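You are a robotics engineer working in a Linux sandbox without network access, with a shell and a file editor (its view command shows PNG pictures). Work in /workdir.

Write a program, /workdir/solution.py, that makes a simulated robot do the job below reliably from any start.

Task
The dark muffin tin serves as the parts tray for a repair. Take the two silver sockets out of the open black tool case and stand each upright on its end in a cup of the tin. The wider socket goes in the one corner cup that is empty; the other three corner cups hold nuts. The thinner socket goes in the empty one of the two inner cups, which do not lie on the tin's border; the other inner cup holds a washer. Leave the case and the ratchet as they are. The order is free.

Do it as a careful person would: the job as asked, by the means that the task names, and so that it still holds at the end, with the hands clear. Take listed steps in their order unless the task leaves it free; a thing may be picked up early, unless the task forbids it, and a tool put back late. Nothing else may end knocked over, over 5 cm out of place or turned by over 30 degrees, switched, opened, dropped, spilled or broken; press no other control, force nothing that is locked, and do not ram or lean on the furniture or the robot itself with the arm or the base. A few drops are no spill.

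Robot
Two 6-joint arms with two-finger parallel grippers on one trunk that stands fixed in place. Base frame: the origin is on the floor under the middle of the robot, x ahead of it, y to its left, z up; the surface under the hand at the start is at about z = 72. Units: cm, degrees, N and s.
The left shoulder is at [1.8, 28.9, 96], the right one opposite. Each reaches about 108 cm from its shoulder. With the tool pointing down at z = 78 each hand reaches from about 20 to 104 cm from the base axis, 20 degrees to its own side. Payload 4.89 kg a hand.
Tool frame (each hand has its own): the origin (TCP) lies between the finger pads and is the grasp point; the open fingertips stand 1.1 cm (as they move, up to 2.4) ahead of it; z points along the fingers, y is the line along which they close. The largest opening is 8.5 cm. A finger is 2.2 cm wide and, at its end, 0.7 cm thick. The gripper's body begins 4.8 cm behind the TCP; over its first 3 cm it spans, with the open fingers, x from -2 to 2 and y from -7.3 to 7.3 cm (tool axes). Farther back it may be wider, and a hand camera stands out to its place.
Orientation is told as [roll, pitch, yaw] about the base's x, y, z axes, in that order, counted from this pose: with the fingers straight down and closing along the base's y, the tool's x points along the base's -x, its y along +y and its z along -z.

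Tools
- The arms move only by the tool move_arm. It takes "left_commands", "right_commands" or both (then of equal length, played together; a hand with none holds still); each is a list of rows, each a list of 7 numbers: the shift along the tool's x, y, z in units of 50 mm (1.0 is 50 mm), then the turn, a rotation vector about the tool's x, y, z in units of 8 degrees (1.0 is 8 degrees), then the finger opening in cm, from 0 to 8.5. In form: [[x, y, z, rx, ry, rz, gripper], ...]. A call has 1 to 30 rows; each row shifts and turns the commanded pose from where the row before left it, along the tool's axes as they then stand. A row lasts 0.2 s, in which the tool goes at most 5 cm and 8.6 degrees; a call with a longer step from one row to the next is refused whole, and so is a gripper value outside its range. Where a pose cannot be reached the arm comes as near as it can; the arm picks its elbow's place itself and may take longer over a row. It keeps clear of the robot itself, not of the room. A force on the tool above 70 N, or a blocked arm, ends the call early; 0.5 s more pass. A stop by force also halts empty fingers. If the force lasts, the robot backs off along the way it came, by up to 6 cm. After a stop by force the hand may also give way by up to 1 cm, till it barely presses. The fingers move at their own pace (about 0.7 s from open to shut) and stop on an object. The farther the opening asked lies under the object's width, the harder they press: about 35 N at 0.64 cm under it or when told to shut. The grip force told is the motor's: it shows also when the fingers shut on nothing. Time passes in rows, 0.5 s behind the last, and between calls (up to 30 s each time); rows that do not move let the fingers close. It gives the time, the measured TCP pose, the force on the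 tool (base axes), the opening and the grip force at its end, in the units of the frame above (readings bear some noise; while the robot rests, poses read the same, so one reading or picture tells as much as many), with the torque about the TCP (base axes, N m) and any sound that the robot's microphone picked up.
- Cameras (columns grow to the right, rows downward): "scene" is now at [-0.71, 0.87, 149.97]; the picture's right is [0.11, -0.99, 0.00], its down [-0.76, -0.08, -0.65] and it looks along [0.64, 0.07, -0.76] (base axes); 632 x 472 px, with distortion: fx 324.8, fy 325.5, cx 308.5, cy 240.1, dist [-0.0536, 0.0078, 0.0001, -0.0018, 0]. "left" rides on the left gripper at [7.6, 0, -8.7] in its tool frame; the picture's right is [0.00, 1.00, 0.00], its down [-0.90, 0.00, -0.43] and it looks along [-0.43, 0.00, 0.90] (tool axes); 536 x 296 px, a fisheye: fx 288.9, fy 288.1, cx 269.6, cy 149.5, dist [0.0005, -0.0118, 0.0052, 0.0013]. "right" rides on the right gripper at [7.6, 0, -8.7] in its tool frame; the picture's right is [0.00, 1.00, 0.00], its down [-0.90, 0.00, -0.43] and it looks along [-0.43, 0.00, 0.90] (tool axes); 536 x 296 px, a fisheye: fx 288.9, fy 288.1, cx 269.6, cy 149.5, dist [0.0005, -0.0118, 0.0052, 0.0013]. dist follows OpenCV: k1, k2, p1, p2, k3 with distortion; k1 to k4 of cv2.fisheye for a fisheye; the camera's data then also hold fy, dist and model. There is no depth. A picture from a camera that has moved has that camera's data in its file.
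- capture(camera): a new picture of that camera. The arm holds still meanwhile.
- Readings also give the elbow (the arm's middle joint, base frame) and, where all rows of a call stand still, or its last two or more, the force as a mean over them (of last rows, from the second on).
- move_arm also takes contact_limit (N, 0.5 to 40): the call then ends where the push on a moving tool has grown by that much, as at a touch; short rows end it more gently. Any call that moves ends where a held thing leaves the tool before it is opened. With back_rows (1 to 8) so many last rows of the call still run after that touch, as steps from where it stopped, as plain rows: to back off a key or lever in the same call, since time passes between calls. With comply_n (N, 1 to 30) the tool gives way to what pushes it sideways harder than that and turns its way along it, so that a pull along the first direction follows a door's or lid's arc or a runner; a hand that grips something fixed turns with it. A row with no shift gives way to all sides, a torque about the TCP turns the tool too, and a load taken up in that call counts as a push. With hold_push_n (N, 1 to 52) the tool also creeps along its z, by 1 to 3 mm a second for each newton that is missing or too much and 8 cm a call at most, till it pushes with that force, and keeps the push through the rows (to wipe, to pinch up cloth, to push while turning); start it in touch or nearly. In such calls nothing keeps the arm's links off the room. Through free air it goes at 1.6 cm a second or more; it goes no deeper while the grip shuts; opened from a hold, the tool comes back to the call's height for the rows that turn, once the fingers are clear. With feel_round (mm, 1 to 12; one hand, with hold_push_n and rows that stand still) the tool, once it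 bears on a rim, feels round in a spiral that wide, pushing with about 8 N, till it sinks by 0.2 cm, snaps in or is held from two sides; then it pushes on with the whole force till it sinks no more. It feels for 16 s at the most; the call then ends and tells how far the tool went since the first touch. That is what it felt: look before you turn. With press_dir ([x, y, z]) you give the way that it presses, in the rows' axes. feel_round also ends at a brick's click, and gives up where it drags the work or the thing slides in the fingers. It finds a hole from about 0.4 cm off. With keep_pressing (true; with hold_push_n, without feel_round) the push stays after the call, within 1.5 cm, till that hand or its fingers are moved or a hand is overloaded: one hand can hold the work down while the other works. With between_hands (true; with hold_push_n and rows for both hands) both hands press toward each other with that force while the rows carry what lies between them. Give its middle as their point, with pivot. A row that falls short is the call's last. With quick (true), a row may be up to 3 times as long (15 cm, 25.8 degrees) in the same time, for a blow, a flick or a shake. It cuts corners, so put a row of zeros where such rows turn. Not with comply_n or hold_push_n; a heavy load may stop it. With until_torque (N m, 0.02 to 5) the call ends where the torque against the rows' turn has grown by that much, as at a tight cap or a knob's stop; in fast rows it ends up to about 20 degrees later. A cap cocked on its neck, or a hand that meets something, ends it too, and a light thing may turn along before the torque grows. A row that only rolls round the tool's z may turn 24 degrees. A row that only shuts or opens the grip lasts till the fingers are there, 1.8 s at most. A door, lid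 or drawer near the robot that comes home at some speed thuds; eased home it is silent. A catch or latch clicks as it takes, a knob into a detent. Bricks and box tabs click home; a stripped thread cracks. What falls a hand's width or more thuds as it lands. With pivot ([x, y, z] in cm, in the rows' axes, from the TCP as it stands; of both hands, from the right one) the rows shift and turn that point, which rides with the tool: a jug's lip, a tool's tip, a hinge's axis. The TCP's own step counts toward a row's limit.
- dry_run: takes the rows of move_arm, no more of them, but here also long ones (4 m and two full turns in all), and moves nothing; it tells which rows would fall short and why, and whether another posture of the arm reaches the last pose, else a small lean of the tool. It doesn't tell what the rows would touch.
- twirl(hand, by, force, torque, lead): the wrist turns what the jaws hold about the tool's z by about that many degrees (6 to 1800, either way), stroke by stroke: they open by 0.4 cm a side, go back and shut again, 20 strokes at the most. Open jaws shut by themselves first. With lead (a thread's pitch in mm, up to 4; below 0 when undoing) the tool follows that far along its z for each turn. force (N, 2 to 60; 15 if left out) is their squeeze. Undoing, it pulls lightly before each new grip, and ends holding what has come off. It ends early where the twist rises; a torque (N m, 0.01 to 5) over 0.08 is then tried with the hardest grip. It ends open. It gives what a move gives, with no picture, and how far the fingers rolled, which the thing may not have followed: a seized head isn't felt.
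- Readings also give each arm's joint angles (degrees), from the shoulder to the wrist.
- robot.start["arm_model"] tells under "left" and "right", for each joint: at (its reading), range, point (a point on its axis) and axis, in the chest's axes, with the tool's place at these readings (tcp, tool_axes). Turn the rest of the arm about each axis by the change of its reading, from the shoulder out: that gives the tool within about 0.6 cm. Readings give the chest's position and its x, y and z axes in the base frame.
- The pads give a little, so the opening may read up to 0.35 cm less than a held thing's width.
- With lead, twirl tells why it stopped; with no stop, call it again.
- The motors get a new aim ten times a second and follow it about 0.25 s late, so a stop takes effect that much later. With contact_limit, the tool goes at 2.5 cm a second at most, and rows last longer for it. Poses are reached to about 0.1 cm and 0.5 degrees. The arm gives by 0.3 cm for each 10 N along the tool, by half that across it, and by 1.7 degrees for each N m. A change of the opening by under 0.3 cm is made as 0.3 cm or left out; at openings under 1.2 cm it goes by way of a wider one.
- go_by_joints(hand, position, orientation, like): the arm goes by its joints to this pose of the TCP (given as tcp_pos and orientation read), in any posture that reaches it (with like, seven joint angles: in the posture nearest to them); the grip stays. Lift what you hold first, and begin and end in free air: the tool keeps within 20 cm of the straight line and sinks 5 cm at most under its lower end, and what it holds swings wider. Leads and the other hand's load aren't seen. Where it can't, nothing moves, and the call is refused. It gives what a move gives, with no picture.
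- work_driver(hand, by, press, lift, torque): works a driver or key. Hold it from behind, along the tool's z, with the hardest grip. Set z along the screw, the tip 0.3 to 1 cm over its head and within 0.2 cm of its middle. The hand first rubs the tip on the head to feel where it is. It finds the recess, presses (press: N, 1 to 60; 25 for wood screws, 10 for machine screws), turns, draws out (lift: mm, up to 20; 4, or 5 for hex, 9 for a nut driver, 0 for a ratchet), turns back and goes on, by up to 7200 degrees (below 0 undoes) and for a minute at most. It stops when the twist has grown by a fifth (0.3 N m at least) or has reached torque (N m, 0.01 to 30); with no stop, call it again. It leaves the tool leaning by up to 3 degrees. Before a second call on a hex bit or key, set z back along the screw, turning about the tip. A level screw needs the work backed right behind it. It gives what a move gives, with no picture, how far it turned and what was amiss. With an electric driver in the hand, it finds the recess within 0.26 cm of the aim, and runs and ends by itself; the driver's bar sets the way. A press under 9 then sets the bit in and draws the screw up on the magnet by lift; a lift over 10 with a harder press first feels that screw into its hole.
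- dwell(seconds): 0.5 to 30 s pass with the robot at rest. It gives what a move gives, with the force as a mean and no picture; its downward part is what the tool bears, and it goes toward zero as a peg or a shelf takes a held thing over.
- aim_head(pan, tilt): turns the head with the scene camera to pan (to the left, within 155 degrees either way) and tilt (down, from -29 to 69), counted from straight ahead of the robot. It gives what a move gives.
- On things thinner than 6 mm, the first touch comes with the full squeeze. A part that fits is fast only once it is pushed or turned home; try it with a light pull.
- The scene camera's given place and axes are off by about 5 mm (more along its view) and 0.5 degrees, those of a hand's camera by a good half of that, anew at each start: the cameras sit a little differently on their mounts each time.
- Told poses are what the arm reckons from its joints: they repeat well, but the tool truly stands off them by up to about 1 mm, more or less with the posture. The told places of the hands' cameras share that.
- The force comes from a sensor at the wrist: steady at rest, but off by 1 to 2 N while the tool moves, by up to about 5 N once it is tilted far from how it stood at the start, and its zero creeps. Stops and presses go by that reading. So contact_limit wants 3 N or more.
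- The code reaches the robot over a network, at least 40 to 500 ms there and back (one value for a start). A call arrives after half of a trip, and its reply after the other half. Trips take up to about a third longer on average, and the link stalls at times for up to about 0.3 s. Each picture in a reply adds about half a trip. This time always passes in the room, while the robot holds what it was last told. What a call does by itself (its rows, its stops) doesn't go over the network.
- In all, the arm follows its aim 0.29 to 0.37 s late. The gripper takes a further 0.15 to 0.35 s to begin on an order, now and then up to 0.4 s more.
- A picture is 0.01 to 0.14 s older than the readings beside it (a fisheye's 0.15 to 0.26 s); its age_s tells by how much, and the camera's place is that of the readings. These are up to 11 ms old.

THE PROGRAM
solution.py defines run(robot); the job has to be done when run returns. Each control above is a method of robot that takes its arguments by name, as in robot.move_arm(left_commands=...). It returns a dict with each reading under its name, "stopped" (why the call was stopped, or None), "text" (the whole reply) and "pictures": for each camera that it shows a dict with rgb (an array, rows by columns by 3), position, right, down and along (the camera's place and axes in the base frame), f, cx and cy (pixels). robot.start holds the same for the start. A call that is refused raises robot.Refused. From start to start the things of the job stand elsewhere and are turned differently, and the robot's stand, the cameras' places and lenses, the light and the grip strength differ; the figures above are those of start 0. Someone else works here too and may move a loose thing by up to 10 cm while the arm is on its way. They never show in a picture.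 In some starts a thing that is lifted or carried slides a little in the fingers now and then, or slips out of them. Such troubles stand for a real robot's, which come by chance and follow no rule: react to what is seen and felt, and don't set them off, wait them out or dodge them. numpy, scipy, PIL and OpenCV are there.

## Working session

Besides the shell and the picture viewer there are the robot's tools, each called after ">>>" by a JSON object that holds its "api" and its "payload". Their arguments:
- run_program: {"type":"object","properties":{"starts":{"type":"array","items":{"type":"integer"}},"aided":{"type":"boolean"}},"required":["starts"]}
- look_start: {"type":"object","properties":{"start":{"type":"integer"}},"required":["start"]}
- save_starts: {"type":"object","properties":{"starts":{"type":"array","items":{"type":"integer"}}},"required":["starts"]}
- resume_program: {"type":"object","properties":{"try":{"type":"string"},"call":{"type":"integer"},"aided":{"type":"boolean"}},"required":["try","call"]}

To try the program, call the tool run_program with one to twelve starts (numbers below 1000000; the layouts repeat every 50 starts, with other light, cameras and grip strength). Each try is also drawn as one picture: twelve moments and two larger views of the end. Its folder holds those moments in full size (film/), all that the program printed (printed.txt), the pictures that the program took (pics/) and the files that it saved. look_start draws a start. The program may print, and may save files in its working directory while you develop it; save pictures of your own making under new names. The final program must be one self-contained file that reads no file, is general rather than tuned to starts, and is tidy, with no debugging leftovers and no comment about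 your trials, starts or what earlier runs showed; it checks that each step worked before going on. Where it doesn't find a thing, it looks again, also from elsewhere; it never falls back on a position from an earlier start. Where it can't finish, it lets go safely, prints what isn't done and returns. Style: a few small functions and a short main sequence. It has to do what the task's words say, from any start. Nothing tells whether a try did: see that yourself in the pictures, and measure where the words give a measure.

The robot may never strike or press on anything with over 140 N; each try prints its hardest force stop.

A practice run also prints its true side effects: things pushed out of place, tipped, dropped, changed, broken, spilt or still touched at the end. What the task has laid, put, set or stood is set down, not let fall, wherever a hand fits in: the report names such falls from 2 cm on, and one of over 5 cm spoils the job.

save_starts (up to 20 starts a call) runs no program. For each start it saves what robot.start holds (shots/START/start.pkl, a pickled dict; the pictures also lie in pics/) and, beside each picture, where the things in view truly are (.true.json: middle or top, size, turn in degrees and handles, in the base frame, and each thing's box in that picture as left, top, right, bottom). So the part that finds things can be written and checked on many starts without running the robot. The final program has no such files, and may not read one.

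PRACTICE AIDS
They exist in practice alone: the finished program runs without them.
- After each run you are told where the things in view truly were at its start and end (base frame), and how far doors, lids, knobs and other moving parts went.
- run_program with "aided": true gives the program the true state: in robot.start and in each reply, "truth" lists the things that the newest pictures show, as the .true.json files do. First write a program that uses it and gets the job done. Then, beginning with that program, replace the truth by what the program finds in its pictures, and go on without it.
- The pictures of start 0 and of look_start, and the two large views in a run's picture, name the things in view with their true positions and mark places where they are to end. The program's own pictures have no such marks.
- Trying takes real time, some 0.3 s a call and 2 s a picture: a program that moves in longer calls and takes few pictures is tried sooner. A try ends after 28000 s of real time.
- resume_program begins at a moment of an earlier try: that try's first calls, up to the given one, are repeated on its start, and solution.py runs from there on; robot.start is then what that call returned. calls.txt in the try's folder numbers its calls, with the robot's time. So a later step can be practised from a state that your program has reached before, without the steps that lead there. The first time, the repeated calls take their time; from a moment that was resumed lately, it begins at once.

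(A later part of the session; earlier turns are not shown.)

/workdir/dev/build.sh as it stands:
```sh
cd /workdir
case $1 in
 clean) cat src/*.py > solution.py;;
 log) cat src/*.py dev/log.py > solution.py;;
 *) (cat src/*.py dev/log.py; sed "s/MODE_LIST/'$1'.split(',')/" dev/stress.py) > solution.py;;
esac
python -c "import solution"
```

```bash
cd /workdir && cat src/e_rig.py src/f_job.py; cat dev/log.py dev/stress.py dev/brief.py
```

```text
# ---------------------------------------------------------------- moving

class Hand:
    """One arm with its gripper and camera."""

    def __init__(self, robot, name):
        self.robot, self.name = robot, name
        self.readings = robot.start
        self.opening = min(self.read("finger_gap"), WIDE_OPEN)
        self.mount_error = mount_error(robot.start["pictures"][name], self.pose)
        self.parking = PARKING * [1, SIDES[name], 1, 1, SIDES[name]]

    def read(self, what):
        return np.array(self.readings[f"{self.name}_{what}"], float)

    @property
    def pose(self):
        return unwound(self.name, np.append(self.read("tcp_pos"), self.read("orientation")[1:]))

    def send(self, rows, **options):
        """Play the rows; gives why they were stopped, or None."""
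        commands = [[*map(float, row), float(self.opening)] for row in rows]
        self.readings = self.robot.move_arm(**{f"{self.name}_commands": commands}, **options)
        return self.readings["stopped"]

    def rows_through(self, poses):
        lean = Rotation.from_euler("xyz", self.read("orientation"), degrees=True)
        position, axes = self.pose[:3], lean.apply(np.diag([-1.0, 1.0, -1.0]))
        for pose, next_axes in zip(poses, tool_axes(poses)):
            turn = Rotation.from_matrix(axes @ next_axes.T).as_rotvec(degrees=True)
            yield [*axes @ (pose[:3] - position) / 5, *turn / 8]
            position, axes = pose[:3], next_axes

    def follow(self, corners, step=3.5, **options):
        """Go in straight lines through the poses; gives why it did not get there, or None."""
        corners = np.vstack([self.pose, unwound(self.name, np.array(corners))])
        poses = np.vstack([steps_between(a, b, step) for a, b in zip(corners, corners[1:])])
        for part in np.split(poses, range(28, len(poses), 28)):
            stopped = self.send([*self.rows_through(part), STILL, STILL], **options)
            if stopped or norm((self.pose - part[-1])[:3]) > 1.5:
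                return stopped or "out of reach"
        return None

    def travel(self, goal, obstacles):
        way = plan_route(self.name, self.pose, goal, obstacles, max(self.opening, 3.5))
        hindrance = "no free way" if way is None else self.follow(way)
        if hindrance:
            raise Setback(f"the {self.name} hand did not arrive ({hindrance})")

    def grip(self, opening):
        self.opening = opening
        self.send([STILL])

    def release(self):
        self.grip(max(self.opening + SQUEEZE, self.read("finger_gap")) + TIGHT_SLACK)

    def holds(self):
        return self.read("finger_gap") > self.opening + 0.25

    def rise(self, base):
        """Go straight up to hover over a pose, also if the socket slips out on the way."""
        if self.follow([raised(base, HOVER)], 1):
            self.follow([raised(base, HOVER)], 1)

    def take(self, pick, width):
        """Come down around a socket, narrowing the fingers where they touch, and lift it if it is as wide as told."""
        while self.follow([pick], 0.5, contact_limit=6) and self.pose[2] > pick[2] + 0.3:
            if self.opening < width + TIGHT_SLACK + 0.1:
                self.rise(pick)
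                raise Setback("the fingers do not get down around the socket")
            self.follow([raised(self.pose, 0.2)])
            self.grip(self.opening - 0.35)
        self.grip(width - SQUEEZE)
        if abs(self.read("finger_gap") - width) > 0.4:
            self.release()
        self.rise(pick)
        return self.holds()

    def set_down(self, put):
        """Lower what is held until it touches, open the fingers and come up."""
        if not self.follow([raised(put, 0.9)], 0.5, contact_limit=4):
            self.follow([raised(put, -0.5)], 0.15, contact_limit=3)
        self.release()
        self.rise(put)

    def drag(self, start, way):
        """Come down on a socket and draw it along under a light press."""
        if self.follow([raised(start, -0.5)], 0.3, contact_limit=4):
            self.follow([self.pose + way], 0.3, hold_push_n=5)
        self.rise(self.pose)

    def look(self):
        picture = self.robot.capture(camera=self.name)["pictures"][self.name]
        return hand_view(picture, self.pose, self.read("finger_gap"), self.mount_error)


# ---------------------------------------------------------------- looking around

class Scout:
    """Carries the hands' cameras about and keeps the bench up to date."""

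    def __init__(self, robot):
        self.robot, self.bench, self.rng = robot, Bench(), np.random.default_rng(0)
        self.hands = {name: Hand(robot, name) for name in SIDES}
        robot.aim_head(pan=0, tilt=45)
        for hand in self.hands.values():
            hand.follow([raised(hand.pose, PARKING[2] - hand.pose[2])])

    def clock(self):
        return max(hand.readings["t"] for hand in self.hands.values())

    def park(self, but=None):
        for hand in self.hands.values():
            if hand.name != but and norm((hand.pose - hand.parking)[:3]) > 2:
                hand.travel(hand.parking, self.bench.obstacles())
                hand.opening = WIDE_OPEN

    def go(self, hand, pose):
        self.park(but=hand.name)
        hand.travel(pose, self.bench.obstacles())

    def look(self, points, poses, names=SIDES):
        """A view of the points, taken by the best of the named hands from the best of the poses."""
        obstacles = self.bench.obstacles()
        cost, pose, name = min(((*plan_look(name, points, poses, obstacles, self.hands[name].opening), name)
                                for name in names), key=first)
        if cost > 2 * BLOCKED:
            raise Setback("there is no place to look from")
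        self.go(self.hands[name], pose)
        return self.hands[name].look()

    def look_down(self, points, height):
        """A view of the points from any side, with the TCP at about this height over the table."""
        spread = self.rng.uniform([-0.7, -0.7, 0.88, -15, -100], [0.4, 0.7, 1.12, 35, 100], (800, 5))
        return self.look(points, spread * [height, height, height, 1, 1] + [*np.mean(points, 0)[:2], TABLE, 0, 0])

    def examine(self, name, centre):
        """The socket, if a close look from any side finds it at or around a centre; else None."""
        self.bench.sockets.pop(name, None)
        return self.bench.recognise(self.look_down([centre + [0, 0, 1]], LOW), name, centre)

    def look_past(self, hand, pose, name, centre):
        """The socket as seen from near the pose in which the hand takes or leaves it, or from elsewhere; else None."""
        poses = pose + self.rng.uniform([-10, -10, 7, -10, -10], [10, 10, 14, 10, 10], (500, 5))
        poses[:, 3] -= pose[3] * self.rng.uniform(0, not 0 <= pose[3] <= 30, 500)
        view = self.look([centre + [0, 0, 1]], poses, [hand.name])
        return self.bench.recognise(view, name, centre) or self.examine(name, centre)

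    def look_along(self, socket):
        """The lying socket with its yaw toward its open end, from a slanting view of one of its ends."""
        turn, slant, far, pitch, yaw = self.rng.uniform([-20, 32, 18, -15, -180], [20, 42, 27, 35, 180], (1500, 5)).T
        turn[::2] += 180
        ways = Rotation.from_euler("yz", np.column_stack([slant, socket.yaw + turn]), degrees=True).apply([0, 0, 1])
        clear = room(self.bench.obstacles(socket.name), socket.centre + np.linspace(2 * ways, 6 * ways, 9)).min(0)
        poses = poses_at(socket.centre + far[:, None] * ways, CAMERA, pitch, yaw)
        view = self.look([socket.centre], poses[clear >= min(np.median(clear), 1.5)])
        quality, seen = fit_lying(view, socket.name, socket.centre - [0, 0, RADIUS[socket.name]])
        near = facing(seen if quality > 0.6 else socket, view.position - socket.centre)
        return facing(socket, (view.position - socket.centre) * (1 if shows_bore(view, near) else -1))

    def glance(self):
        """Find the tin and the case roughly, with the head and with the hands high over the table."""
        views = [View(self.robot.capture(camera="scene")["pictures"]["scene"])]
        views += [self.look_down(WORK_CENTRE + [-5, 18 * side, 0] + circle(15, 4), HIGH) for side in SIDES.values()]
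        self.bench.tin, _ = find_tin(views, WORK_CENTRE, WORK_REACH)
        self.bench.case, _ = find_case(views, WORK_CENTRE, WORK_REACH, self.bench.tin)

    def survey(self):
        """Find the tin, the case and the ratchet exactly, and the empty cups."""
        bench = self.bench
        self.park()
        if bench.ratchet is None:
            self.glance()
        over_case = [self.look_down(to_base(bench.case, grid((x - 8, x + 8), (-8, 8), CASE_RIM)), HIGH) for x in (-7, 7)]
        over_tin = self.look_down(bench.cups(CORNER_CUPS + INNER_CUPS), HIGH)
        tin, tin_fit = find_tin([over_tin], bench.tin, 40)
        case, case_fit = find_case([*over_case, over_tin], bench.case, 50, tin)
        ratchet, ratchet_fit = find_ratchet(over_case, case)
        if tin_fit < 0.5 or case_fit < 0.17 or ratchet_fit < 1.15:
            bench.ratchet = None
            raise Setback("the tin, the case and the ratchet are not all to be made out")
        bench.tin, bench.case, bench.ratchet = tin, case, ratchet
        bench.goals = bench.goals or {"wide": self.empty_cup(over_tin, CORNER_CUPS),
                                      "thin": self.empty_cup(over_tin, INNER_CUPS)}

    def empty_cup(self, view, cups):
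        places = dict(zip(cups, self.bench.cups(cups)))
        bare = [cup for cup in cups if not holds_metal(view, places[cup])]
        if len(bare) != 1:
            bare = [cup for cup in cups if not holds_metal(self.look_down([places[cup]], LOW), places[cup])]
        if len(bare) != 1:
            raise Setback("it is not clear which cup is empty")
        return bare[0]

    def find_sockets(self, names):
        """Look for each socket where it was last seen, and then from one lookout after the other."""
        for socket in list(self.bench.sockets.values()):
            self.examine(socket.name, socket.centre)
        for centre, height in self.bench.lookouts():
            missing = [name for name in names if name not in self.bench.sockets]
            if not missing:
                break
            with suppress(Setback):
                view = self.look_down(centre + circle(0.3 * height, 4), height)
                for name in missing:
                    guesses = self.bench.candidates(view, name, centre, 22, 0.28)
                    any(self.examine(name, guess.centre) for guess in guesses[:2])


# ---------------------------------------------------------------- the job

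def approach(scout, hand, socket, transfer):
    """Look once more and come to hover over the socket; gives the pose in which to take it."""
    bench, seen = scout.bench, scout.look_past(hand, transfer.pick, socket.name, socket.centre)
    turn = seen and wrapped(2 * (seen.yaw - socket.yaw)) / 2
    if not seen or seen.posture != socket.posture or norm(seen.centre - socket.centre) > 0.8 or abs(turn) > 10:
        raise Setback(f"the {socket.name} socket is not as it was seen before")
    pick = poses_at(bench.aim_for(seen).centre, transfer.spot, transfer.pick[3], transfer.pick[4] + turn)
    hand.opening = transfer.width and (transfer.width + SLACK if bench.cup_around(seen) is None else CUP_OPENING)
    scout.go(hand, raised(pick, HOVER))
    return pick


def aim(hand, put, tin):
    """The put pose, corrected by where the hand sees the tin from just above it."""
    if within(tin, TIN_HALF, put[:3]):
        seen, _ = fit_tin([hand.look()], tin)
        shift = to_base(seen, to_local(tin, put[:3])) - put[:3]
        if norm(shift) > 1:
            raise Setback("the tin has moved")
        put = put + [*shift, 0, 0]
        hand.follow([raised(put, HOVER)])
    return put


def carry(bench, hand, name, pick, put):
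    """Set the held socket down in its new place or, failing that, where it came from."""
    try:
        hand.travel(raised(put, HOVER), bench.obstacles(name))
        hand.set_down(aim(hand, put, bench.tin))
    finally:
        if hand.holds():
            with suppress(Setback):
                hand.travel(raised(pick, HOVER), bench.obstacles(name))
            hand.set_down(raised(hand.pose, pick[2] - hand.pose[2]))


def move_on(scout, socket):
    """Take the socket one transfer on, and see how it has come to rest."""
    if socket.posture == LYING:
        socket = scout.look_along(socket)
    transfer = scout.bench.plan(socket)
    hand = scout.hands[transfer.hand]
    scout.bench.tried.append(transfer.pick)
    pick = approach(scout, hand, socket, transfer)
    if not transfer.width:
        hand.drag(pick, transfer.put - transfer.pick)
    elif hand.take(pick, transfer.width):
        scout.bench.tried.pop()
        carry(scout.bench, hand, socket.name, pick, transfer.put)
    else:
        raise Setback(f"the {socket.name} socket is not in the fingers")
    scout.look_past(hand, transfer.put, socket.name, transfer.put[:3] + transfer.spot @ tool_axes(transfer.put))


def bring_home(scout, name):
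    for _ in range(6):
        if name in scout.bench.sockets and not scout.bench.is_home(name):
            move_on(scout, scout.bench.sockets[name])
    if not scout.bench.is_home(name):
        raise Setback(f"the {name} socket is not seen to stand in its cup")


def run(robot):
    scout, names = Scout(robot), list(RADIUS)
    for _ in range(ROUNDS):
        try:
            scout.survey()
            scout.find_sockets(names)
            if all(map(scout.bench.is_home, names)) or scout.clock() > TIME_ALLOWED:
                break
            for name in names:
                bring_home(scout, name)
        except (Setback, robot.Refused) as setback:
            print(f"Looking again: {setback}.")
            names.reverse()
    with suppress(Setback, robot.Refused):
        scout.park()
    for name in RADIUS:
        print(f"The {name} socket stands in its cup." if scout.bench.is_home(name) else
              f"Not done: the {name} socket does not stand in its cup.")


import pickle as _pickle, time as _time
np.set_printoptions(precision=2, suppress=True, linewidth=170)
import builtins as _b
def print(*a):
    if str(a[0]).startswith('Looking again'): a = ('SETBACK', a[0][15:])
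    with open('log.txt', 'a') as f: _b.print(*a, file=f)
import sys as _sys
class Logged:
    def __init__(s, robot):
        s.r = robot; s.start = robot.start; s.Refused = robot.Refused; s.n = 0; s.now = dict(robot.start); s.truth = {}; s.tag = ''
        s.note(robot.start)
        for h in SIDES:
            np.save(f'mount_{h}.npy', Hand(robot, h).mount_error)
    def note(s, rep):
        for t in rep.get('truth') or []:
            if 'centre' not in t or t['name'] not in ('socket', 'tool case', 'muffin tin', 'ratchet', 'washer'): continue
            k = t['name']
            if k == 'socket': k = 'wide' if min(t['size']) > 2.1 else 'thin'
            old = s.truth.get(k)
            if old and (np.abs(np.subtract(old['centre'], t['centre'])).max() > 0.15 or abs(old.get('tilt', 0) - t.get('tilt', 0)) > 2):
                print('      TRUTH', k, t['centre'], t.get('yaw'), 'tilt', t.get('tilt'))
            s.truth[k] = t
    def move_arm(s, **kw):
        rep = s.r.move_arm(**kw); s.now.update(rep)
        h = 'left' if 'left_commands' in kw else 'right'
        extra = [l for l in rep['text'].split('\n') if not l.startswith(('t:', 'left_', 'right_', 'chest', 'head pan', 'left joints allow', 'right joints allow'))]
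        print('   ', rep['t'], s.stack()[-3:], h[0], len(kw[h + '_commands']), rep[h + '_tcp_pos'], rep[h + '_orientation'], 'F', rep[h + '_force'], 'gap', rep[h + '_finger_gap'], rep[h + '_grip_force'], [e[:150] for e in extra] or '')
        s.note(rep)
        return rep
    def stack(s):
        f = _sys._getframe(2); names = []
        while f and f.f_code.co_name != 'run':
            if f.f_code.co_name not in ('send', 'look', '<listcomp>', '<genexpr>', 'bring_home', 'follow'): names.append(f.f_code.co_name)
            f = f.f_back
        return names[::-1]
    def capture(s, camera):
        rep = s.r.capture(camera=camera); s.note(rep); s.tag = '-'.join(s.stack()).replace('_', '')
        d = dict(pic=rep['pictures'][camera], truth=rep.get('truth'), known=dict(s.truth), now={k: v for k, v in s.now.items() if k not in ('pictures', 'truth', 'arm_model', 'text')}, cam=camera, tag=s.tag)
        _pickle.dump(d, open(f'cap_{s.n:03d}_{camera}_{s.tag}.pkl', 'wb')); print('    cap', s.n, camera, s.tag); s.n += 1
        return rep
    def __getattr__(s, k):
        return getattr(s.r, k)
def _traced(f, label):
    def g(*a, **k):
        t = _time.process_time(); r = f(*a, **k); print(label, r, '%.1fs' % (_time.process_time() - t)); return r
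    return g
find_tin = _traced(find_tin, 'TIN'); find_case = _traced(find_case, 'CASE'); find_ratchet = _traced(find_ratchet, 'RATCHET')
Bench.candidates = _traced(Bench.candidates, 'CAND'); shows_bore = _traced(shows_bore, 'BORE')
_pt = Bench.plan
def _plan(self, socket):
    t = _time.process_time(); r = _pt(self, socket); print('PLAN', socket, 'loc', to_local(self.case, socket.centre)[:2], r, '%.1fs' % (_time.process_time() - t)); return r
Bench.plan = _plan
_aim = aim
def aim(hand, put, tin):
    r = _aim(hand, put, tin); print('AIM', (r - put)[:2]); return r
_run = run
def run(robot):
    _run(Logged(robot))

MODES = MODE_LIST
TIME_ALLOWED = 1500
_Scout = Scout
def scatter(robot):
    scout = _Scout(robot); b = scout.bench
    rng = np.random.default_rng(int(abs(robot.start['left_tcp_pos'][0]) * 1000 + robot.start['pictures']['scene']['f'] * 10))
    scout.survey(); scout.find_sockets(list(RADIUS))
    for name in RADIUS:
        mode = rng.choice(MODES)
        for _ in range(2):
            try:
                s = b.sockets[name]
                if s.posture != UPRIGHT: break
                t = b.plan(s); hand = scout.hands[t.hand]; obs = b.obstacles(name); pick = approach(scout, hand, s, t)
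                if not hand.take(pick, t.width): raise Setback('not held')
                best = []
                for k in range(6):
                    if mode == 'tin': p = to_base(b.tin, [rng.uniform(-16, 0), rng.uniform(-12, 4), TIN_RIM + 2.2])
                    if mode == 'cup': p = at_height(b.cups(rng.choice([0, 1, 3, 4])) + rng.normal(size=3) * .7, TIN_RIM + 1.5)
                    if mode == 'corner': p = to_base(b.case, [rng.uniform(13, 15), rng.uniform(6, 9.5), CASE_RIM + 1])
                    if mode == 'lid': p = to_base(b.case, [rng.uniform(-12, 12), rng.uniform(8, 9.7), CASE_RIM + 1])
                    if mode == 'ratchet': p = to_base(b.case, [rng.uniform(-10, 10), rng.uniform(-3, 0), CASE_RIM + 2])
                    if mode == 'table':
                        for j in range(200):
                            p = at_height((b.case + b.tin) / 2 + rng.normal(size=3) * 7, CASE_RIM + 1)
                            if ground(b.case, b.tin, p) == TABLE and b.room(at_height(p, 74), name) > 1.5: break
                    poses = poses_at(p, t.spot, *grid([pick[3] - 50, pick[3] + 40], YAWS).T); c = risk(hand.name, poses, obs, 4) + np.abs(poses[:, 3]) / 30 + rng.uniform(0, 1, len(poses))
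                    best.append((c.min(), poses[c.argmin()]))
                    if c.min() < 6: break
                hand.travel(min(best, key=first)[1], obs); hand.grip(4.5); hand.rise(hand.pose); hand.look()
                print('DROP', name, mode, to_local(b.case, robot.truth[name]['centre']), to_local(b.tin, robot.truth[name]['centre'])[:2], robot.truth[name]['tilt'])
                break
            except (Setback, KeyError) as e:
                print('DROP failed', e); scout.find_sockets(list(RADIUS))
    return scout
Scout = scatter
import sys,re
args=sys.argv[1:];keys=('PLAN','BORE','DROP','SETBACK','The ','Not done');full=False
if args[0]=='-v':args=args[1:];keys+=('TIN','CAND')
if args[0]=='-q':args=args[1:];keys=('DROP','SETBACK','The ','Not done')
for r in args:
    print('==',r);last=None
    for l in open(r+'/log.txt'):
        l=l.strip()
        if l.startswith('TRUTH'):
            last=l;continue
        if l.startswith(keys) or 'leant' in l or 'left the tool' in l or ('stopped' in l and ('as much as' not in l or 'set_down' not in l)):
            if last and not l.startswith(('PLAN','AIM','QUAL','The ')):print('     ',last)
            last=None
            l=re.sub(r'np.float64|array|Socket|Transfer|name=|centre=|hand=|spot=\S*\(\[.*?\]\),|[()\']|the force on the tool changed by as much as was ','',l);l=re.sub(r'(\.\d\d)\d+',r'\1',l);l=re.sub(r' +',' ',l)
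            l=re.sub(r'posture=|, the commanded.*|; the comm.*|socket |\[move_on, |\[pick_up, |stopped in row|hand: the held thing|width=','',l).replace(' ,',',').replace('. ]',']').replace('[ ','[').replace('.,',',').replace(', ',' ');l=re.sub(r'(\.\d)\d',r'\1',l)
            if 'left the tool' in l and 'SETBACK' in l:continue
            if 'left the tool' in l:l='SLIP '+l[:60]
            if l.startswith('BORE'):print(l[5],end=' ');continue
            print(l[:170])
```

```bash
cd /workdir && sed -i 's/b.room(at_height(p, 74), name)/room(obs, at_height(p, 74))/' dev/stress.py && sh dev/build.sh corner,lid && python dev/brief.py -q runs/017_* | uniq | cut -c1-130 | head -70
```

```text
== runs/017_start105
SLIP 136.9 take rise] l 9 [75.0 27.3 81.1] [0.0 29.8 -25.0] F [-0
      TRUTH wide [75.5, 25.5, 74.1] -117.0 tilt 0
DROP failed the wide is not in the fingers
      TRUTH wide [79.3, 19.3, 74.1] -103.0 tilt 0
DROP failed the wide is not in the fingers
      TRUTH thin [96.5, 1.7, 72.8] 88.0 tilt 90
DROP thin table [-14.2 -14.5 72.8 ] [-25.6 16.6] 90
== runs/017_start106
      TRUTH wide [84.8, 17.9, 74.1] -12.0 tilt 0
DROP failed the wide is not in the fingers
      TRUTH wide [77.2, -2.3, 73.2] 82.0 tilt 90
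DROP wide table [4.2 -18.4 73.2 ] [-21.7 2.2] 90
      TRUTH thin [66.5, 2.9, 72.8] -171.0 tilt 90
DROP thin table [-7.5 -17.1 72.8 ] [-26.9 -8.4] 90
== runs/017_start114
      TRUTH wide [66.9, 4.6, 73.2] 82.0 tilt 90
DROP wide table [22.2 4.6 73.2 ] [-19.4 -10.7] 90
      TRUTH thin [88.8, 6.2, 74.1] -171.0 tilt 0
DROP failed the thin is not in the fingers
      TRUTH thin [69.3, 2.8, 72.8] 95.0 tilt 90
DROP thin table [20.1 6.8 72.8 ] [-19.8 -7.8] 90
== runs/017_start116
      TRUTH wide [71.1, -10.9, 73.3] 18.0 tilt 0
DROP wide table [-19.8 10.0 73.3 ] [-23.3 -3.7 ] 0
DROP failed the left hand did not arrive None
      TRUTH thin [83.1, -14.5, 72.8] 144.0 tilt 90
DROP thin table [-22.1 -2.3 72.8 ] [-19.7 8.3 ] 90
== runs/017_start124
SLIP 109.3 take rise] r 9 [61.3 5.7 82.7] [0.1 19.7 169.9] F [-0.
      TRUTH wide [57.9, 13.2, 74.0] 19.0 tilt 90
DROP failed the wide is not in the fingers
      TRUTH thin [79.9, 11.4, 79.5] -164.0 tilt 1
SLIP 154.6 [gather scatter travel] l 30 [63.9 3.9 92.2] [-0.3 -23
      TRUTH thin [66.6, 13.3, 73.6] 98.0 tilt 90
SLIP DROP failed the left hand did not arrive  6 left  left the t
== runs/017_start135
      TRUTH wide [62.0, -5.3, 73.2] 65.0 tilt 90
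DROP wide table [13.9 -15.1 73.2 ] [-23.3 -7.6] 90
      TRUTH thin [60.0, -1.9, 72.8] -82.0 tilt 90
DROP thin table [10.5 -17.1 72.8 ] [-26.7 -9.6 ] 90
```

>>> {"api": "run_program", "payload": {"starts": [100,102,104,111,118,121], "aided": true}}

```text
start 100: the program ran to its end; ended at 1564 s after 483 calls; force stops 0; side effects: none; picture: runs/019_start100/film.png
truly, at the start (base frame, cm): socket middle [73.4, -2.2, 74.1], turned -151.0 degrees; muffin tin top [71.7, -17.0, 72.4], turned -90.0 degrees; socket middle [90.0, 7.0, 74.1], turned -151.0 degrees; muffin tin top [80.0, -25.0, 72.4], turned -90.0 degrees; tool case middle [80.9, 11.2, 74.2], turned -151.0 degrees; ratchet middle [80.0, 12.9, 74.4], turned -151.0 degrees; nut middle [71.7, -41.0, 72.8], turned -90.0 degrees; muffin tin middle [80.0, -29.0, 73.6], turned -90.0 degrees; washer middle [80.0, -33.0, 72.5], turned -90.0 degrees; tool case lid middle [89.3, -4.0, 88.3], turned to 100.0 degrees (shut 0.0, open 100.0); nut middle [88.3, -17.0, 72.8], turned -90.0 degrees
truly, at the end (base frame, cm): socket middle [87.6, 8.2, 74.0], turned -20.0 degrees; muffin tin top [71.7, -17.0, 72.4], turned -90.0 degrees; socket middle [79.8, 3.8, 73.6], turned -33.0 degrees; muffin tin top [80.0, -25.0, 72.4], turned -90.0 degrees; tool case middle [80.9, 11.2, 74.2], turned -151.0 degrees; ratchet middle [80.0, 12.9, 74.4], turned -151.0 degrees
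truly, parts that move: tool case lid turns from 0 (shut) to 100 (open) degrees: 100 at the start, 100 to 100 on the way, 100 at the end; test page button slides from 0 (shut) to 2 (open) mm: -0 at the start, -0 to -0 on the way, -0 at the end; paper tray slides from 0 (shut) to 225 (open) mm: 0 at the start, 0 to 0 on the way, 0 at the end

start 102: the program ran to its end; ended at 1723 s after 515 calls; force stops 0; side effects: socket on the floor; picture: runs/019_start102/film.png
truly, at the start (base frame, cm): socket middle [95.6, 16.2, 74.1], turned 3.0 degrees; muffin tin top [66.7, -17.0, 72.4], turned -90.0 degrees; socket middle [76.6, 15.3, 74.1], turned 3.0 degrees; muffin tin top [75.0, -25.0, 72.4], turned -90.0 degrees; tool case middle [82.9, 7.5, 74.2], turned 3.0 degrees; ratchet middle [83.0, 5.6, 74.4], turned 3.0 degrees; muffin tin middle [75.0, -29.0, 73.6], turned -90.0 degrees; washer middle [75.0, -33.0, 72.5], turned -90.0 degrees; nut middle [66.7, -41.0, 72.8], turned -90.0 degrees; tool case lid middle [82.1, 24.9, 88.3], turned to 100.0 degrees (shut 0.0, open 100.0); nut middle [83.3, -17.0, 72.8], turned -90.0 degrees
truly, at the end (base frame, cm): socket middle [73.5, -119.0, 1.2], turned 109.0 degrees; muffin tin top [66.7, -17.0, 72.4], turned -90.0 degrees; socket middle [81.5, 13.6, 73.6], turned 170.0 degrees; muffin tin top [75.0, -25.0, 72.4], turned -90.0 degrees; tool case middle [82.9, 7.5, 74.2], turned 3.0 degrees; ratchet middle [83.0, 5.6, 74.4], turned 3.0 degrees
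truly, parts that move: tool case lid turns from 0 (shut) to 100 (open) degrees: 100 at the start, 100 to 100 on the way, 100 at the end; test page button slides from 0 (shut) to 2 (open) mm: -0 at the start, -0 to -0 on the way, -0 at the end; paper tray slides from 0 (shut) to 225 (open) mm: 0 at the start, 0 to 0 on the way, 0 at the end; scanner lid turns from 0 (shut) to 80 (open) degrees: -0 at the start, -0 to -0 on the way, -0 at the end

start 104: the program ran to its end; ended at 955 s after 323 calls; force stops 0; side effects: none; picture: runs/019_start104/film.png
truly, at the start (base frame, cm): socket middle [66.6, 30.3, 74.1], turned 94.0 degrees; muffin tin top [66.7, -17.0, 72.4], turned -90.0 degrees; socket middle [67.8, 11.3, 74.1], turned 94.0 degrees; muffin tin top [75.0, -25.0, 72.4], turned -90.0 degrees; tool case middle [75.5, 17.7, 74.2], turned 94.0 degrees; ratchet middle [77.4, 17.9, 74.4], turned 94.0 degrees; tool case lid middle [58.1, 16.6, 88.3], turned to 100.0 degrees (shut 0.0, open 100.0); muffin tin middle [75.0, -29.0, 73.6], turned -90.0 degrees; nut middle [66.7, -41.0, 72.8], turned -90.0 degrees; washer middle [75.0, -33.0, 72.5], turned -90.0 degrees; charging cable middle [88.7, 43.7, 72.3]; printer cable middle [72.7, 54.3, 72.3]
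truly, at the end (base frame, cm): socket middle [66.7, -16.8, 73.7], turned 122.0 degrees; muffin tin top [66.7, -16.8, 72.4], turned -90.0 degrees; socket middle [74.9, -24.9, 73.7], turned 13.0 degrees; muffin tin top [75.0, -24.8, 72.4], turned -90.0 degrees; tool case middle [75.6, 17.8, 74.2], turned 94.0 degrees; ratchet middle [77.5, 18.0, 74.4], turned 94.0 degrees
truly, parts that move: tool case lid turns from 0 (shut) to 100 (open) degrees: 100 at the start, 100 to 100 on the way, 100 at the end; test page button slides from 0 (shut) to 2 (open) mm: -0 at the start, -0 to -0 on the way, -0 at the end; copy button slides from 0 (shut) to 2 (open) mm: -0 at the start, -0 to -0 on the way, -0 at the end; paper tray slides from 0 (shut) to 225 (open) mm: 0 at the start, 0 to 0 on the way, 0 at the end; scanner lid turns from 0 (shut) to 80 (open) degrees: -0 at the start, -0 to -0 on the way, -0 at the end; printer power button slides from 0 (shut) to 2 (open) mm: -0 at the start, -0 to -0 on the way, -0 at the end

start 111: the program ran to its end; ended at 1531 s after 398 calls; force stops 0; side effects: none; picture: runs/019_start111/film.png
truly, at the start (base frame, cm): socket middle [91.0, 23.8, 74.1], turned 21.0 degrees; muffin tin top [71.7, -17.0, 72.4], turned -90.0 degrees; socket middle [73.3, 16.9, 74.1], turned 21.0 degrees; muffin tin top [80.0, -25.0, 72.4], turned -90.0 degrees; tool case middle [81.8, 11.5, 74.2], turned 21.0 degrees; ratchet middle [82.5, 9.8, 74.4], turned 21.0 degrees; tool case lid middle [75.5, 27.8, 88.3], turned to 100.0 degrees (shut 0.0, open 100.0); nut middle [71.7, -41.0, 72.8], turned -90.0 degrees; muffin tin middle [80.0, -29.0, 73.6], turned -90.0 degrees; washer middle [80.0, -33.0, 72.5],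 turned -90.0 degrees; nut middle [88.3, -41.0, 72.8], turned -90.0 degrees; nut middle [88.3, -17.0, 72.8], turned -90.0 degrees
truly, at the end (base frame, cm): socket middle [71.5, -17.0, 73.7], turned 66.0 degrees; muffin tin top [71.7, -17.0, 72.4], turned -90.0 degrees; socket middle [91.5, 28.2, 73.6], turned -84.0 degrees; muffin tin top [80.0, -25.0, 72.4], turned -90.0 degrees; tool case middle [81.8, 11.5, 74.2], turned 21.0 degrees; ratchet middle [82.5, 9.8, 74.4], turned 21.0 degrees
truly, parts that move: tool case lid turns from 0 (shut) to 100 (open) degrees: 100 at the start, 100 to 100 on the way, 100 at the end; test page button slides from 0 (shut) to 2 (open) mm: -0 at the start, -0 to -0 on the way, -0 at the end; paper tray slides from 0 (shut) to 225 (open) mm: 0 at the start, 0 to 0 on the way, 0 at the end; scanner lid turns from 0 (shut) to 80 (open) degrees: -0 at the start, -0 to -0 on the way, -0 at the end

start 118: the program ran to its end; ended at 552 s after 188 calls; force stops 0; side effects: none; picture: runs/019_start118/film.png
truly, at the start (base frame, cm): socket middle [66.0, 11.9, 74.1], turned 178.0 degrees; muffin tin top [66.7, -12.0, 72.4], turned -90.0 degrees; socket middle [84.9, 11.4, 74.1], turned 178.0 degrees; muffin tin top [75.0, -20.0, 72.4], turned -90.0 degrees; tool case middle [79.3, 19.7, 74.2], turned 178.0 degrees; ratchet middle [79.3, 21.6, 74.4], turned 178.0 degrees; muffin tin middle [75.0, -24.0, 73.6], turned -90.0 degrees; washer middle [75.0, -28.0, 72.5], turned -90.0 degrees; tool case lid middle [78.8, 2.3, 88.3], turned to 100.0 degrees (shut 0.0, open 100.0); nut middle [66.7, -36.0, 72.8], turned -90.0 degrees; nut middle [83.3, -36.0, 72.8], turned -90.0 degrees; nut middle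 [83.3, -12.0, 72.8], turned -90.0 degrees; charging cable middle [88.7, 48.7, 72.3]; test page button middle [97.8, 57.0, 86.5], slid to -0.0 (shut 0.0, open 0.2); printer cable middle [72.7, 59.3, 72.3]; poker set box middle [105.0, -25.5, 81.6], turned -88.0 degrees
truly, at the end (base frame, cm): socket middle [66.3, -11.9, 73.7], turned -160.0 degrees; muffin tin top [66.6, -12.0, 72.4], turned -90.0 degrees; socket middle [75.1, -19.9, 73.7], turned 84.0 degrees; muffin tin top [75.0, -20.0, 72.4], turned -90.0 degrees; tool case middle [79.3, 19.7, 74.2], turned 178.0 degrees; ratchet middle [79.3, 21.6, 74.4], turned 178.0 degrees
truly, parts that move: tool case lid turns from 0 (shut) to 100 (open) degrees: 100 at the start, 100 to 100 on the way, 100 at the end; test page button slides from 0 (shut) to 2 (open) mm: -0 at the start, -0 to -0 on the way, -0 at the end; scanner lid turns from 0 (shut) to 80 (open) degrees: -0 at the start, -0 to -0 on the way, -0 at the end; paper tray slides from 0 (shut) to 225 (open) mm: 0 at the start, 0 to 0 on the way, 0 at the end; copy button slides from 0 (shut) to 2 (open) mm: -0 at the start, -0 to -0 on the way, -0 at the end

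start 121: the program ran to its end; ended at 1539 s after 517 calls; force stops 0; side effects: none; picture: runs/019_start121/film.png
truly, at the start (base frame, cm): socket middle [70.3, 0.9, 74.1], turned -163.0 degrees; muffin tin top [66.7, -17.0, 72.4], turned -90.0 degrees; socket middle [88.5, 6.5, 74.1], turned -163.0 degrees; muffin tin top [75.0, -25.0, 72.4], turned -90.0 degrees; tool case middle [80.5, 12.5, 74.2], turned -163.0 degrees; ratchet middle [79.9, 14.3, 74.4], turned -163.0 degrees; muffin tin middle [75.0, -29.0, 73.6], turned -90.0 degrees; nut middle [66.7, -41.0, 72.8], turned -90.0 degrees; washer middle [75.0, -33.0, 72.5], turned -90.0 degrees; tool case lid middle [85.5, -4.2, 88.3], turned to 100.0 degrees (shut 0.0, open 100.0); printer cable middle [72.7, 54.3, 72.3]; charging cable middle [88.7, 43.7, 72.3]; nut middle [83.3, -17.0, 72.8], turned -90.0 degrees; nut middle [83.3, -41.0, 72.8], turned -90.0 degrees
truly, at the end (base frame, cm): socket middle [82.3, 6.6, 74.0], turned 93.0 degrees; muffin tin top [66.7, -17.0, 72.4], turned -90.0 degrees; socket middle [69.5, -1.4, 73.6], turned 142.0 degrees; muffin tin top [75.0, -25.0, 72.4], turned -90.0 degrees; tool case middle [80.5, 12.4, 74.2], turned -163.0 degrees; ratchet middle [79.9, 14.2, 74.4], turned -163.0 degrees
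truly, parts that move: tool case lid turns from 0 (shut) to 100 (open) degrees: 100 at the start, 100 to 100 on the way, 100 at the end; test page button slides from 0 (shut) to 2 (open) mm: -0 at the start, -0 to -0 on the way, -0 at the end
```

```bash
cd /workdir && python dev/brief.py runs/019_start102 | uniq | cut -c1-170 | head -70
```

```text
== runs/019_start102
PLAN wide [95.6 16.2 74.1 ] upright yaw=0 loc [13.2 6.0] cost=17.5 right 2.5 pick=[94.8 15.4 75.8 45 -140] put=[69.8 12.3 75.8 45 -40] 3.6s
      TRUTH wide [95.6, 16.2, 80.5] 3.0 tilt 0
DROP failed the right hand did not arrive no free way
      TRUTH wide [73.5, -119.0, 1.2] 109.0 tilt 90
DROP failed wide
PLAN thin [76.5 15.3 74.1 ] upright yaw=0 loc [-5.8 5.9] cost=1.8 right 1.7 pick=[76.5 15.2 76.0 -5 70] put=[74.7 -24.8 75.6 -5 70] 3.9s
      TRUTH thin [90.6, 14.5, 73.6] -54.0 tilt 90
DROP thin corner [8.1 4.5 73.6 ] [-43.2 15.9] 90
SETBACK the wide is not seen to stand in its cup.
F PLAN thin [90.7 14.3 73.6] lying yaw=37.0 loc [8.3 4.3] cost=32.4 right 1.7 pick=[89.3 13.2 75.7 30 -143] put=[70.7 8.1 75.7 30 -25] 8.9s
      TRUTH thin [90.7, 14.6, 80.1] -53.0 tilt 90
SLIP 992.2 carry travel] r 20 [81.5 11.3 82.2] [0.4 30.2 -94.1] F
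      TRUTH thin [81.1, 10.8, 73.6] -155.0 tilt 90
SETBACK the wide is not seen to stand in its cup.
F PLAN thin [80.8 10.8 73.6] lying yaw=294.0 loc [-1.8 1.2] cost=13.1 right 1.7 pick=[81.1 10.1 75.5 -20 114] put=[70.1 12.0 75.5 51.5 -45] 9.0s
      TRUTH thin [80.8, 10.7, 73.6] -153.0 tilt 90
SLIP 1480.7 take rise] r 9 [81.3 10.0 82.0] [-0.2 -20.0 117.1] F 
      TRUTH thin [81.5, 13.6, 73.6] 170.0 tilt 90
SETBACK the thin is not in the fingers.
Not done: the wide does not stand in its cup.
Not done: the thin does not stand in its cup.
```

```bash
cd /workdir && python dev/brief.py runs/019_start100 runs/019_start111 runs/019_start121 | uniq | cut -c1-170 | head -120
```

```text
== runs/019_start100
PLAN wide [73.4 -2.2 74.1 ] upright yaw=0 loc [12.8 6.2] cost=7.1 left 2.5 pick=[73.6 -1.6 76.2 -20 -110] put=[70.9 -17.1 75.8 -20 25] 4.0s
      TRUTH wide [86.5, 5.4, 74.0] -32.0 tilt 90
DROP wide lid [-2.2 5.8 74] [-34.3 6.7] 90
PLAN thin [89.9 7.0 74.1 ] upright yaw=0 loc [-6.1 6.0] cost=5.6 left 1.7 pick=[89.3 7.0 75.8 30 -180] put=[79.1 -24.7 75.4 30 -200] 4.6s
      TRUTH thin [79.6, 5.9, 73.6] -149.0 tilt 90
DROP thin lid [3.5 2.1 73.6 ] [-34.8 -0.1] 90
F PLAN wide [79.5 5.8 74.0] lying yaw=299.0 loc [3.6 2.0] cost=20.6 left 2.5 pick=[79.5 5.8 75.8 0 -61] put=[71.8 -0.6 75.8 0 45] 8.9s
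SETBACK the wide is not in the fingers.
F PLAN thin [86.4 5.7 73.6] lying yaw=53.0 loc [-2.2 5.4] cost=12.7 left 1.7 pick=[86.9 6.4 75.5 -20 -127] put=[72.9 0.5 75.5 51.5 45] 9.0s
      TRUTH wide [86.1, 5.7, 74.0] -34.0 tilt 90
SETBACK the thin is not in the fingers.
F PLAN wide [79.7 6.0 74.0] lying yaw=301.0 loc [3.4 2.0] cost=21.7 left 2.6 pick=[79.7 6.0 75.8 0 31] put=[79.7 3.8 75.8 0 -110] 10.0s
      TRUTH thin [79.9, 4.1, 73.6] 70.0 tilt 90
T PLAN wide [79.7 4.1 74.0] lying yaw=160.0 loc [4.3 3.7] cost=14.0 right 2.5 pick=[78.6 4.5 75.3 50 160] put=[71.1 -17.6 75.3 -15.8 60] 8.9s
      TRUTH thin [80.0, 4.4, 73.6] 71.0 tilt 90
SETBACK the wide is not in the fingers.
T PLAN thin [86.0 5.9 73.6] lying yaw=233.0 loc [-2.0 5.0] cost=19.2 left 2.6 pick=[86.0 5.9 75.4 0 -37] put=[87.6 8.0 75.4 0 -75] 9.4s
      TRUTH wide [87.8, 7.7, 74.0] -75.0 tilt 90
F PLAN thin [88.0 7.7 73.6] lying yaw=13.0 loc [-4.6 4.3] cost=19.3 left 2.6 pick=[88.0 7.7 75.4 0 -77] put=[87.6 8.0 75.4 0 -20] 10.2s
      TRUTH wide [87.8, 7.9, 74.0] -19.0 tilt 90
T PLAN thin [87.5 7.8 73.6] lying yaw=68.0 loc [-4.2 4.0] cost=11.3 left 1.7 pick=[87.9 8.8 75.5 35 68] put=[74.5 1.0 75.7 -36.5 20] 8.8s
SETBACK the thin is not in the fingers.
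T PLAN wide [79.8 4.5 74.0] lying yaw=162.0 loc [3.9 3.4] cost=15.1 left 2.5 pick=[78.8 4.8 75.5 -25 -18] put=[72.4 0.1 75.7 40.8 45] 8.6s
SETBACK the wide is not in the fingers.
T PLAN thin [87.6 7.9 73.6] lying yaw=247.0 loc [-4.3 4.0] cost=19.1 left 2.6 pick=[87.6 7.9 75.4 0 -23] put=[87.7 8.1 75.4 0 -75] 9.5s
      TRUTH wide [87.7, 8.2, 74.0] -75.0 tilt 90
F PLAN thin [87.9 8.3 73.6] lying yaw=16.0 loc [-4.8 3.9] cost=19.2 left 2.6 pick=[87.9 8.3 75.4 0 -74] put=[87.7 8.1 75.4 0 -20] 9.1s
      TRUTH wide [87.9, 8.0, 74.0] -20.0 tilt 90
T PLAN thin [88.0 7.7 73.6] lying yaw=70.0 loc [-4.5 4.4] cost=12.0 left 1.7 pick=[88.3 8.6 75.5 -25 -110] put=[73 0.5 75.6 46.5 45] 9.4s
      TRUTH wide [87.7, 8.1, 74.0] -22.0 tilt 90
SETBACK the thin is not in the fingers.
T PLAN wide [80.1 4.7 74.0] lying yaw=159.0 loc [3.7 3.3] cost=19.1 left 2.5 pick=[79.3 5.0 75.5 -10 -21] put=[72.5 0.1 75.4 55.8 45] 9.8s
SETBACK the wide is not in the fingers.
T PLAN thin [87.4 8.1 73.6] lying yaw=69.0 loc [-4.2 3.8] cost=16.1 left 1.7 pick=[87.9 9.2 75.4 45 69] put=[74.6 1.2 75.7 -26.5 15] 10.0s
SETBACK the thin is not in the fingers.
T PLAN wide [80.1 4.4 74.0] lying yaw=160.0 loc [3.8 3.6] cost=19.0 right 2.5 pick=[79 4.8 75.3 50 160] put=[71.0 -17.4 75.3 -15.8 55] 13.5s
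SETBACK the wide is not in the fingers.
F PLAN thin [87.3 8.2 73.6] lying yaw=61.0 loc [-4.3 3.6] cost=16.2 left 1.7 pick=[87.8 9.1 75.5 -25 -119] put=[73.0 0.4 75.6 46.5 45] 9.2s
SETBACK the thin is not in the fingers.
T PLAN wide [80.0 4.9 74.0] lying yaw=159.0 loc [3.7 3.0] cost=21.1 left 2.6 pick=[80.0 4.9 75.8 0 69] put=[79.8 3.7 75.8 0 -35] 11.3s
      TRUTH thin [79.9, 3.7, 73.6] -34.0 tilt 90
T PLAN wide [79.8 3.8 74.0] lying yaw=56.0 loc [4.4 3.9] cost=12.5 left 2.5 pick=[80.5 4.8 75.3 50 56] put=[70.9 -17.3 75.3 -15.8 40] 11.3s
      TRUTH thin [79.8, 3.8, 73.6] -33.0 tilt 90
SETBACK the wide is not in the fingers.
T PLAN thin [87.2 8.3 73.6] lying yaw=62.0 loc [-4.1 3.5] cost=19.0 left 2.6 pick=[87.2 8.3 75.4 0 -28] put=[87.7 8.0 75.4 0 -20] 10.1s
      TRUTH wide [87.9, 8.0, 74.0] -19.0 tilt 90
T PLAN thin [87.8 7.9 73.6] lying yaw=67.0 loc [-4.5 4.1] cost=19.0 left 2.6 pick=[87.8 7.9 75.4 0 -23] put=[87.7 8.0 75.4 0 -20] 11.3s
      TRUTH wide [87.6, 8.1, 74.0] -20.0 tilt 90
F PLAN thin [87.4 8.1 73.6] lying yaw=66.0 loc [-4.3 3.8] cost=19.0 left 2.6 pick=[87.4 8.1 75.4 0 -24] put=[87.7 8.0 75.4 0 -20] 11.4s
      TRUTH wide [87.6, 8.2, 74.0] -21.0 tilt 89
T PLAN thin [86.9 8.5 73.6] lying yaw=70.0 loc [-4.0 3.2] cost=18.9 left 1.7 pick=[87.3 9.5 75.5 -30 -110] put=[73.0 0.4 75.6 41.5 45] 12.0s
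SETBACK the thin is not in the fingers.
Not done: the wide does not stand in its cup.
Not done: the thin does not stand in its cup.
== runs/019_start111
PLAN wide [91.1 23.7 74.1 ] upright yaw=0 loc [13.1 6.0] cost=20.3 right 2.5 pick=[90.2 22.9 75.7 50 -135] put=[79.3 16.0 75.7 50 -95] 3.4s
SLIP 100.0 [scatter take rise] r 9 [90.1 23.0 82.2] [0.0 50.3 -13
      TRUTH wide [90.7, 23.2, 74.1] 22.0 tilt 0
DROP failed not held
PLAN wide [90.7 23.2 74.1 ] upright yaw=0 loc [12.6 5.6] cost=17.4 right 2.5 pick=[89.9 22.4 75.8 45 -135] put=[79.3 16.1 75.8 45 -95] 3.3s
SLIP 144.8 [scatter take rise] r 9 [89.9 22.5 79.9] [0.2 44.9 -13
DROP failed not held
PLAN thin [73.2 17.0 74.1 ] upright yaw=0 loc [-5.9 5.8] cost=1.8 right 1.7 pick=[73.2 16.8 76.0 -5 95] put=[79.6 -25.0 75.6 -5 95] 4.2s
      TRUTH thin [91.5, 28.2, 73.6] -84.0 tilt 90
DROP thin corner [15.0 10.0 73.6 ] [-57.1 11.7] 90
PLAN wide [90.6 23.1 74.1 ] upright yaw=0 loc [12.6 5.3] cost=16.7 right 2.5 pick=[89.8 22.3 75.8 45 -135] put=[70.9 13.0 75.8 45 -90] 3.7s
PLAN wide [70.8 14.1 74.1 ] upright yaw=0 loc [-9.0 3.9] cost=4.7 right 2.5 pick=[71.0 14.1 76.2 5 -10] put=[71.5 -16.8 75.8 5 -10] 3.9s
      TRUTH wide [71.5, -17.0, 73.7] 66.0 tilt 0
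T SETBACK no hand can bring the thin to its cup.
F SETBACK no hand can bring the thin to its cup.
T SETBACK no hand can bring the thin to its cup.
The wide stands in its cup.
Not done: the thin does not stand in its cup.
== runs/019_start121
PLAN wide [70.3 0.9 74.1 ] upright yaw=0 loc [13.0 5.9] cost=6.2 left 2.5 pick=[70.6 1.3 76.2 20 55] put=[66.0 -17.2 75.8 20 -175] 4.1s
      TRUTH wide [87.9, 3.1, 74.0] 146.0 tilt 90
DROP wide lid [-4.3 8.9 74] [-32.2 12.9] 90
PLAN thin [88.5 6.4 74.1 ] upright yaw=0 loc [-6.0 5.9] cost=8.0 left 1.7 pick=[87.9 6.6 75.8 -30 -15] put=[74.4 -24.7 75.4 -30 -40] 4.4s
107.4 [scatter take] l 16 [87.9 6.7 76.4] [0.0 -29.8 -15.0] F [0.6 0.7 1.2] gap 3.0 0.0 [" 15 left hand: asked
      TRUTH wide [88.1, 2.7, 74.0] 145.0 tilt 90
111.5 [scatter take] l 4 [87.9 6.7 76.4] [-0.3 -30.4 -14.9] F [0.3 0.3 0.9] gap 2.8 0.1 [" 3 left hand: asked
116.0 [scatter take] l 4 [87.8 6.8 76.1] [-0.4 -30.1 -14.8] F [-0.5 0.0 0.9] gap 2.4 0.1 [" 4 left hand: asked
      TRUTH thin [69.5, -1.3, 73.6] 145.0 tilt 90
DROP thin corner [14.5 7.8 73.6 ] [-27.8 -5.4] 90
F PLAN wide [69.6 -1.3 74.0] lying yaw=239.0 loc [14.3 7.8] cost=28.6 left 2.5 pick=[70.4 -0.0 76.0 -20 -121] put=[79.4 5.5 76.0 -20 -165] 8.5s
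SETBACK the wide is not in the fingers.
T PLAN thin [88.0 2.9 73.6] lying yaw=52.0 loc [-4.6 9.1] cost=27.1 left 2.6 pick=[86.8 3.8 75.6 -20 -38] put=[76.7 6.2 75.6 -20 -45] 9.5s
278.3 take] l 16 [86.6 3.5 78.2] [-0.1 -20.1 -32.9] F [0.4 -0.1 0.8] gap 4.0 0.1 [" 11 left hand: asked
      TRUTH wide [77.9, 5.0, 74.0] 134.0 tilt 91
T PLAN thin [77.9 5.3 73.6] lying yaw=46.0 loc [4.3 3.9] cost=11.9 left 1.7 pick=[78.7 6.1 75.4 45 46] put=[68.7 7.5 75.7 -26.5 -125] 10.3s
      TRUTH wide [77.7, 5.1, 74.0] 138.0 tilt 90
SETBACK the thin is not in the fingers.
F PLAN wide [69.3 -1.2 74.0] lying yaw=234.0 loc [14.6 7.6] cost=30.0 left 2.5 pick=[70.4 0.1 76.0 30 54] put=[75.3 4.4 76.0 30 20] 7.9s
SETBACK the wide is not in the fingers.
T PLAN thin [77.6 5.2 73.6] lying yaw=55.0 loc [4.8 3.9] cost=13.5 left 1.7 pick=[78.1 6 75.5 -25 -125] put=[74.8 4.8 75.6 46.5 35] 10.0s
      TRUTH wide [77.6, 5.3, 74.0] 135.0 tilt 90
SETBACK the thin is not in the fingers.
F PLAN wide [69.4 -1.1 74.0] lying yaw=240.0 loc [14.5 7.5] cost=35.5 left 2.5 pick=[70.1 0.1 76.0 20 60] put=[75.1 4.2 76.0 20 15] 9.7s
SETBACK the wide is not in the fingers.
F PLAN thin [77.4 5.3 73.6] lying yaw=46.0 loc [4.8 4.0] cost=16.7 left 1.7 pick=[78.2 6.1 75.5 40 46] put=[68.7 7.8 75.7 -31.5 -125] 9.1s
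SETBACK the thin is not in the fingers.
F PLAN wide [69.4 -1.2 74.0] lying yaw=233.0 loc [14.4 7.9] cost=36.2 left 2.5 pick=[70.3 -0.0 76.0 -20 -127] put=[74.9 4.4 76.0 -20 -165] 9.9s
SETBACK the wide is not in the fingers.
T PLAN thin [77.3 5.4 73.6] lying yaw=48.0 loc [5.0 3.5] cost=17.9 left 1.7 pick=[77.9 6.0 75.5 -20 -132] put=[74.9 4.8 75.5 51.5 40] 10.6s
      TRUTH wide [77.3, 5.5, 74.0] 138.0 tilt 90
SETBACK the thin is not in the fingers.
F PLAN wide [69.4 -1.2 74.0] lying yaw=234.0 loc [14.6 7.5] cost=38.1 left 2.5 pick=[70.6 0.4 76.0 40 54] put=[75.5 4.7 76.0 40 30] 9.1s
SETBACK the wide is not in the fingers.
F PLAN thin [77.1 5.7 73.6] lying yaw=48.0 loc [5.1 3.2] cost=19.4 left 2.6 pick=[77.1 5.7 75.4 0 -42] put=[78 5.1 75.4 0 -45] 9.6s
      TRUTH wide [78.2, 5.0, 74.0] 135.0 tilt 90
F PLAN thin [77.8 5.0 73.6] lying yaw=46.0 loc [4.6 4.1 ] cost=19.5 left 2.6 pick=[77.8 5.0 75.4 0 -44] put=[78 5.1 75.4 0 -45] 9.6s
      TRUTH wide [78.3, 4.8, 74.0] 135.0 tilt 90
F PLAN thin [78.0 5 73.6] lying yaw=47.0 loc [4.5 4.2 ] cost=19.5 left 2.6 pick=[78.0 5 75.4 0 -43] put=[78 5.1 75.4 0 -45] 10.2s
      TRUTH wide [78.2, 5.1, 74.0] 136.0 tilt 90
T PLAN thin [77.9 5.1 73.6] lying yaw=47.0 loc [4.6 4.0] cost=19.5 left 2.6 pick=[77.9 5.1 75.4 0 -43] put=[78 5.1 75.4 0 -45] 11.1s
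      TRUTH wide [78.0, 5.2, 74.0] 135.0 tilt 90
T PLAN thin [77.8 5.5 73.6] lying yaw=45.0 loc [4.5 3.6] cost=19.4 left 2.6 pick=[77.8 5.5 75.4 0 -45] put=[78 5.1 75.4 0 -45] 11.7s
      TRUTH wide [78.1, 5.0, 74.0] 135.0 tilt 90
T PLAN thin [78.0 5.2 73.6] lying yaw=44.0 loc [4.4 3.9] cost=19.5 left 2.6 pick=[78.0 5.2 75.4 0 -46] put=[78 5.1 75.4 0 -45] 10.2s
```

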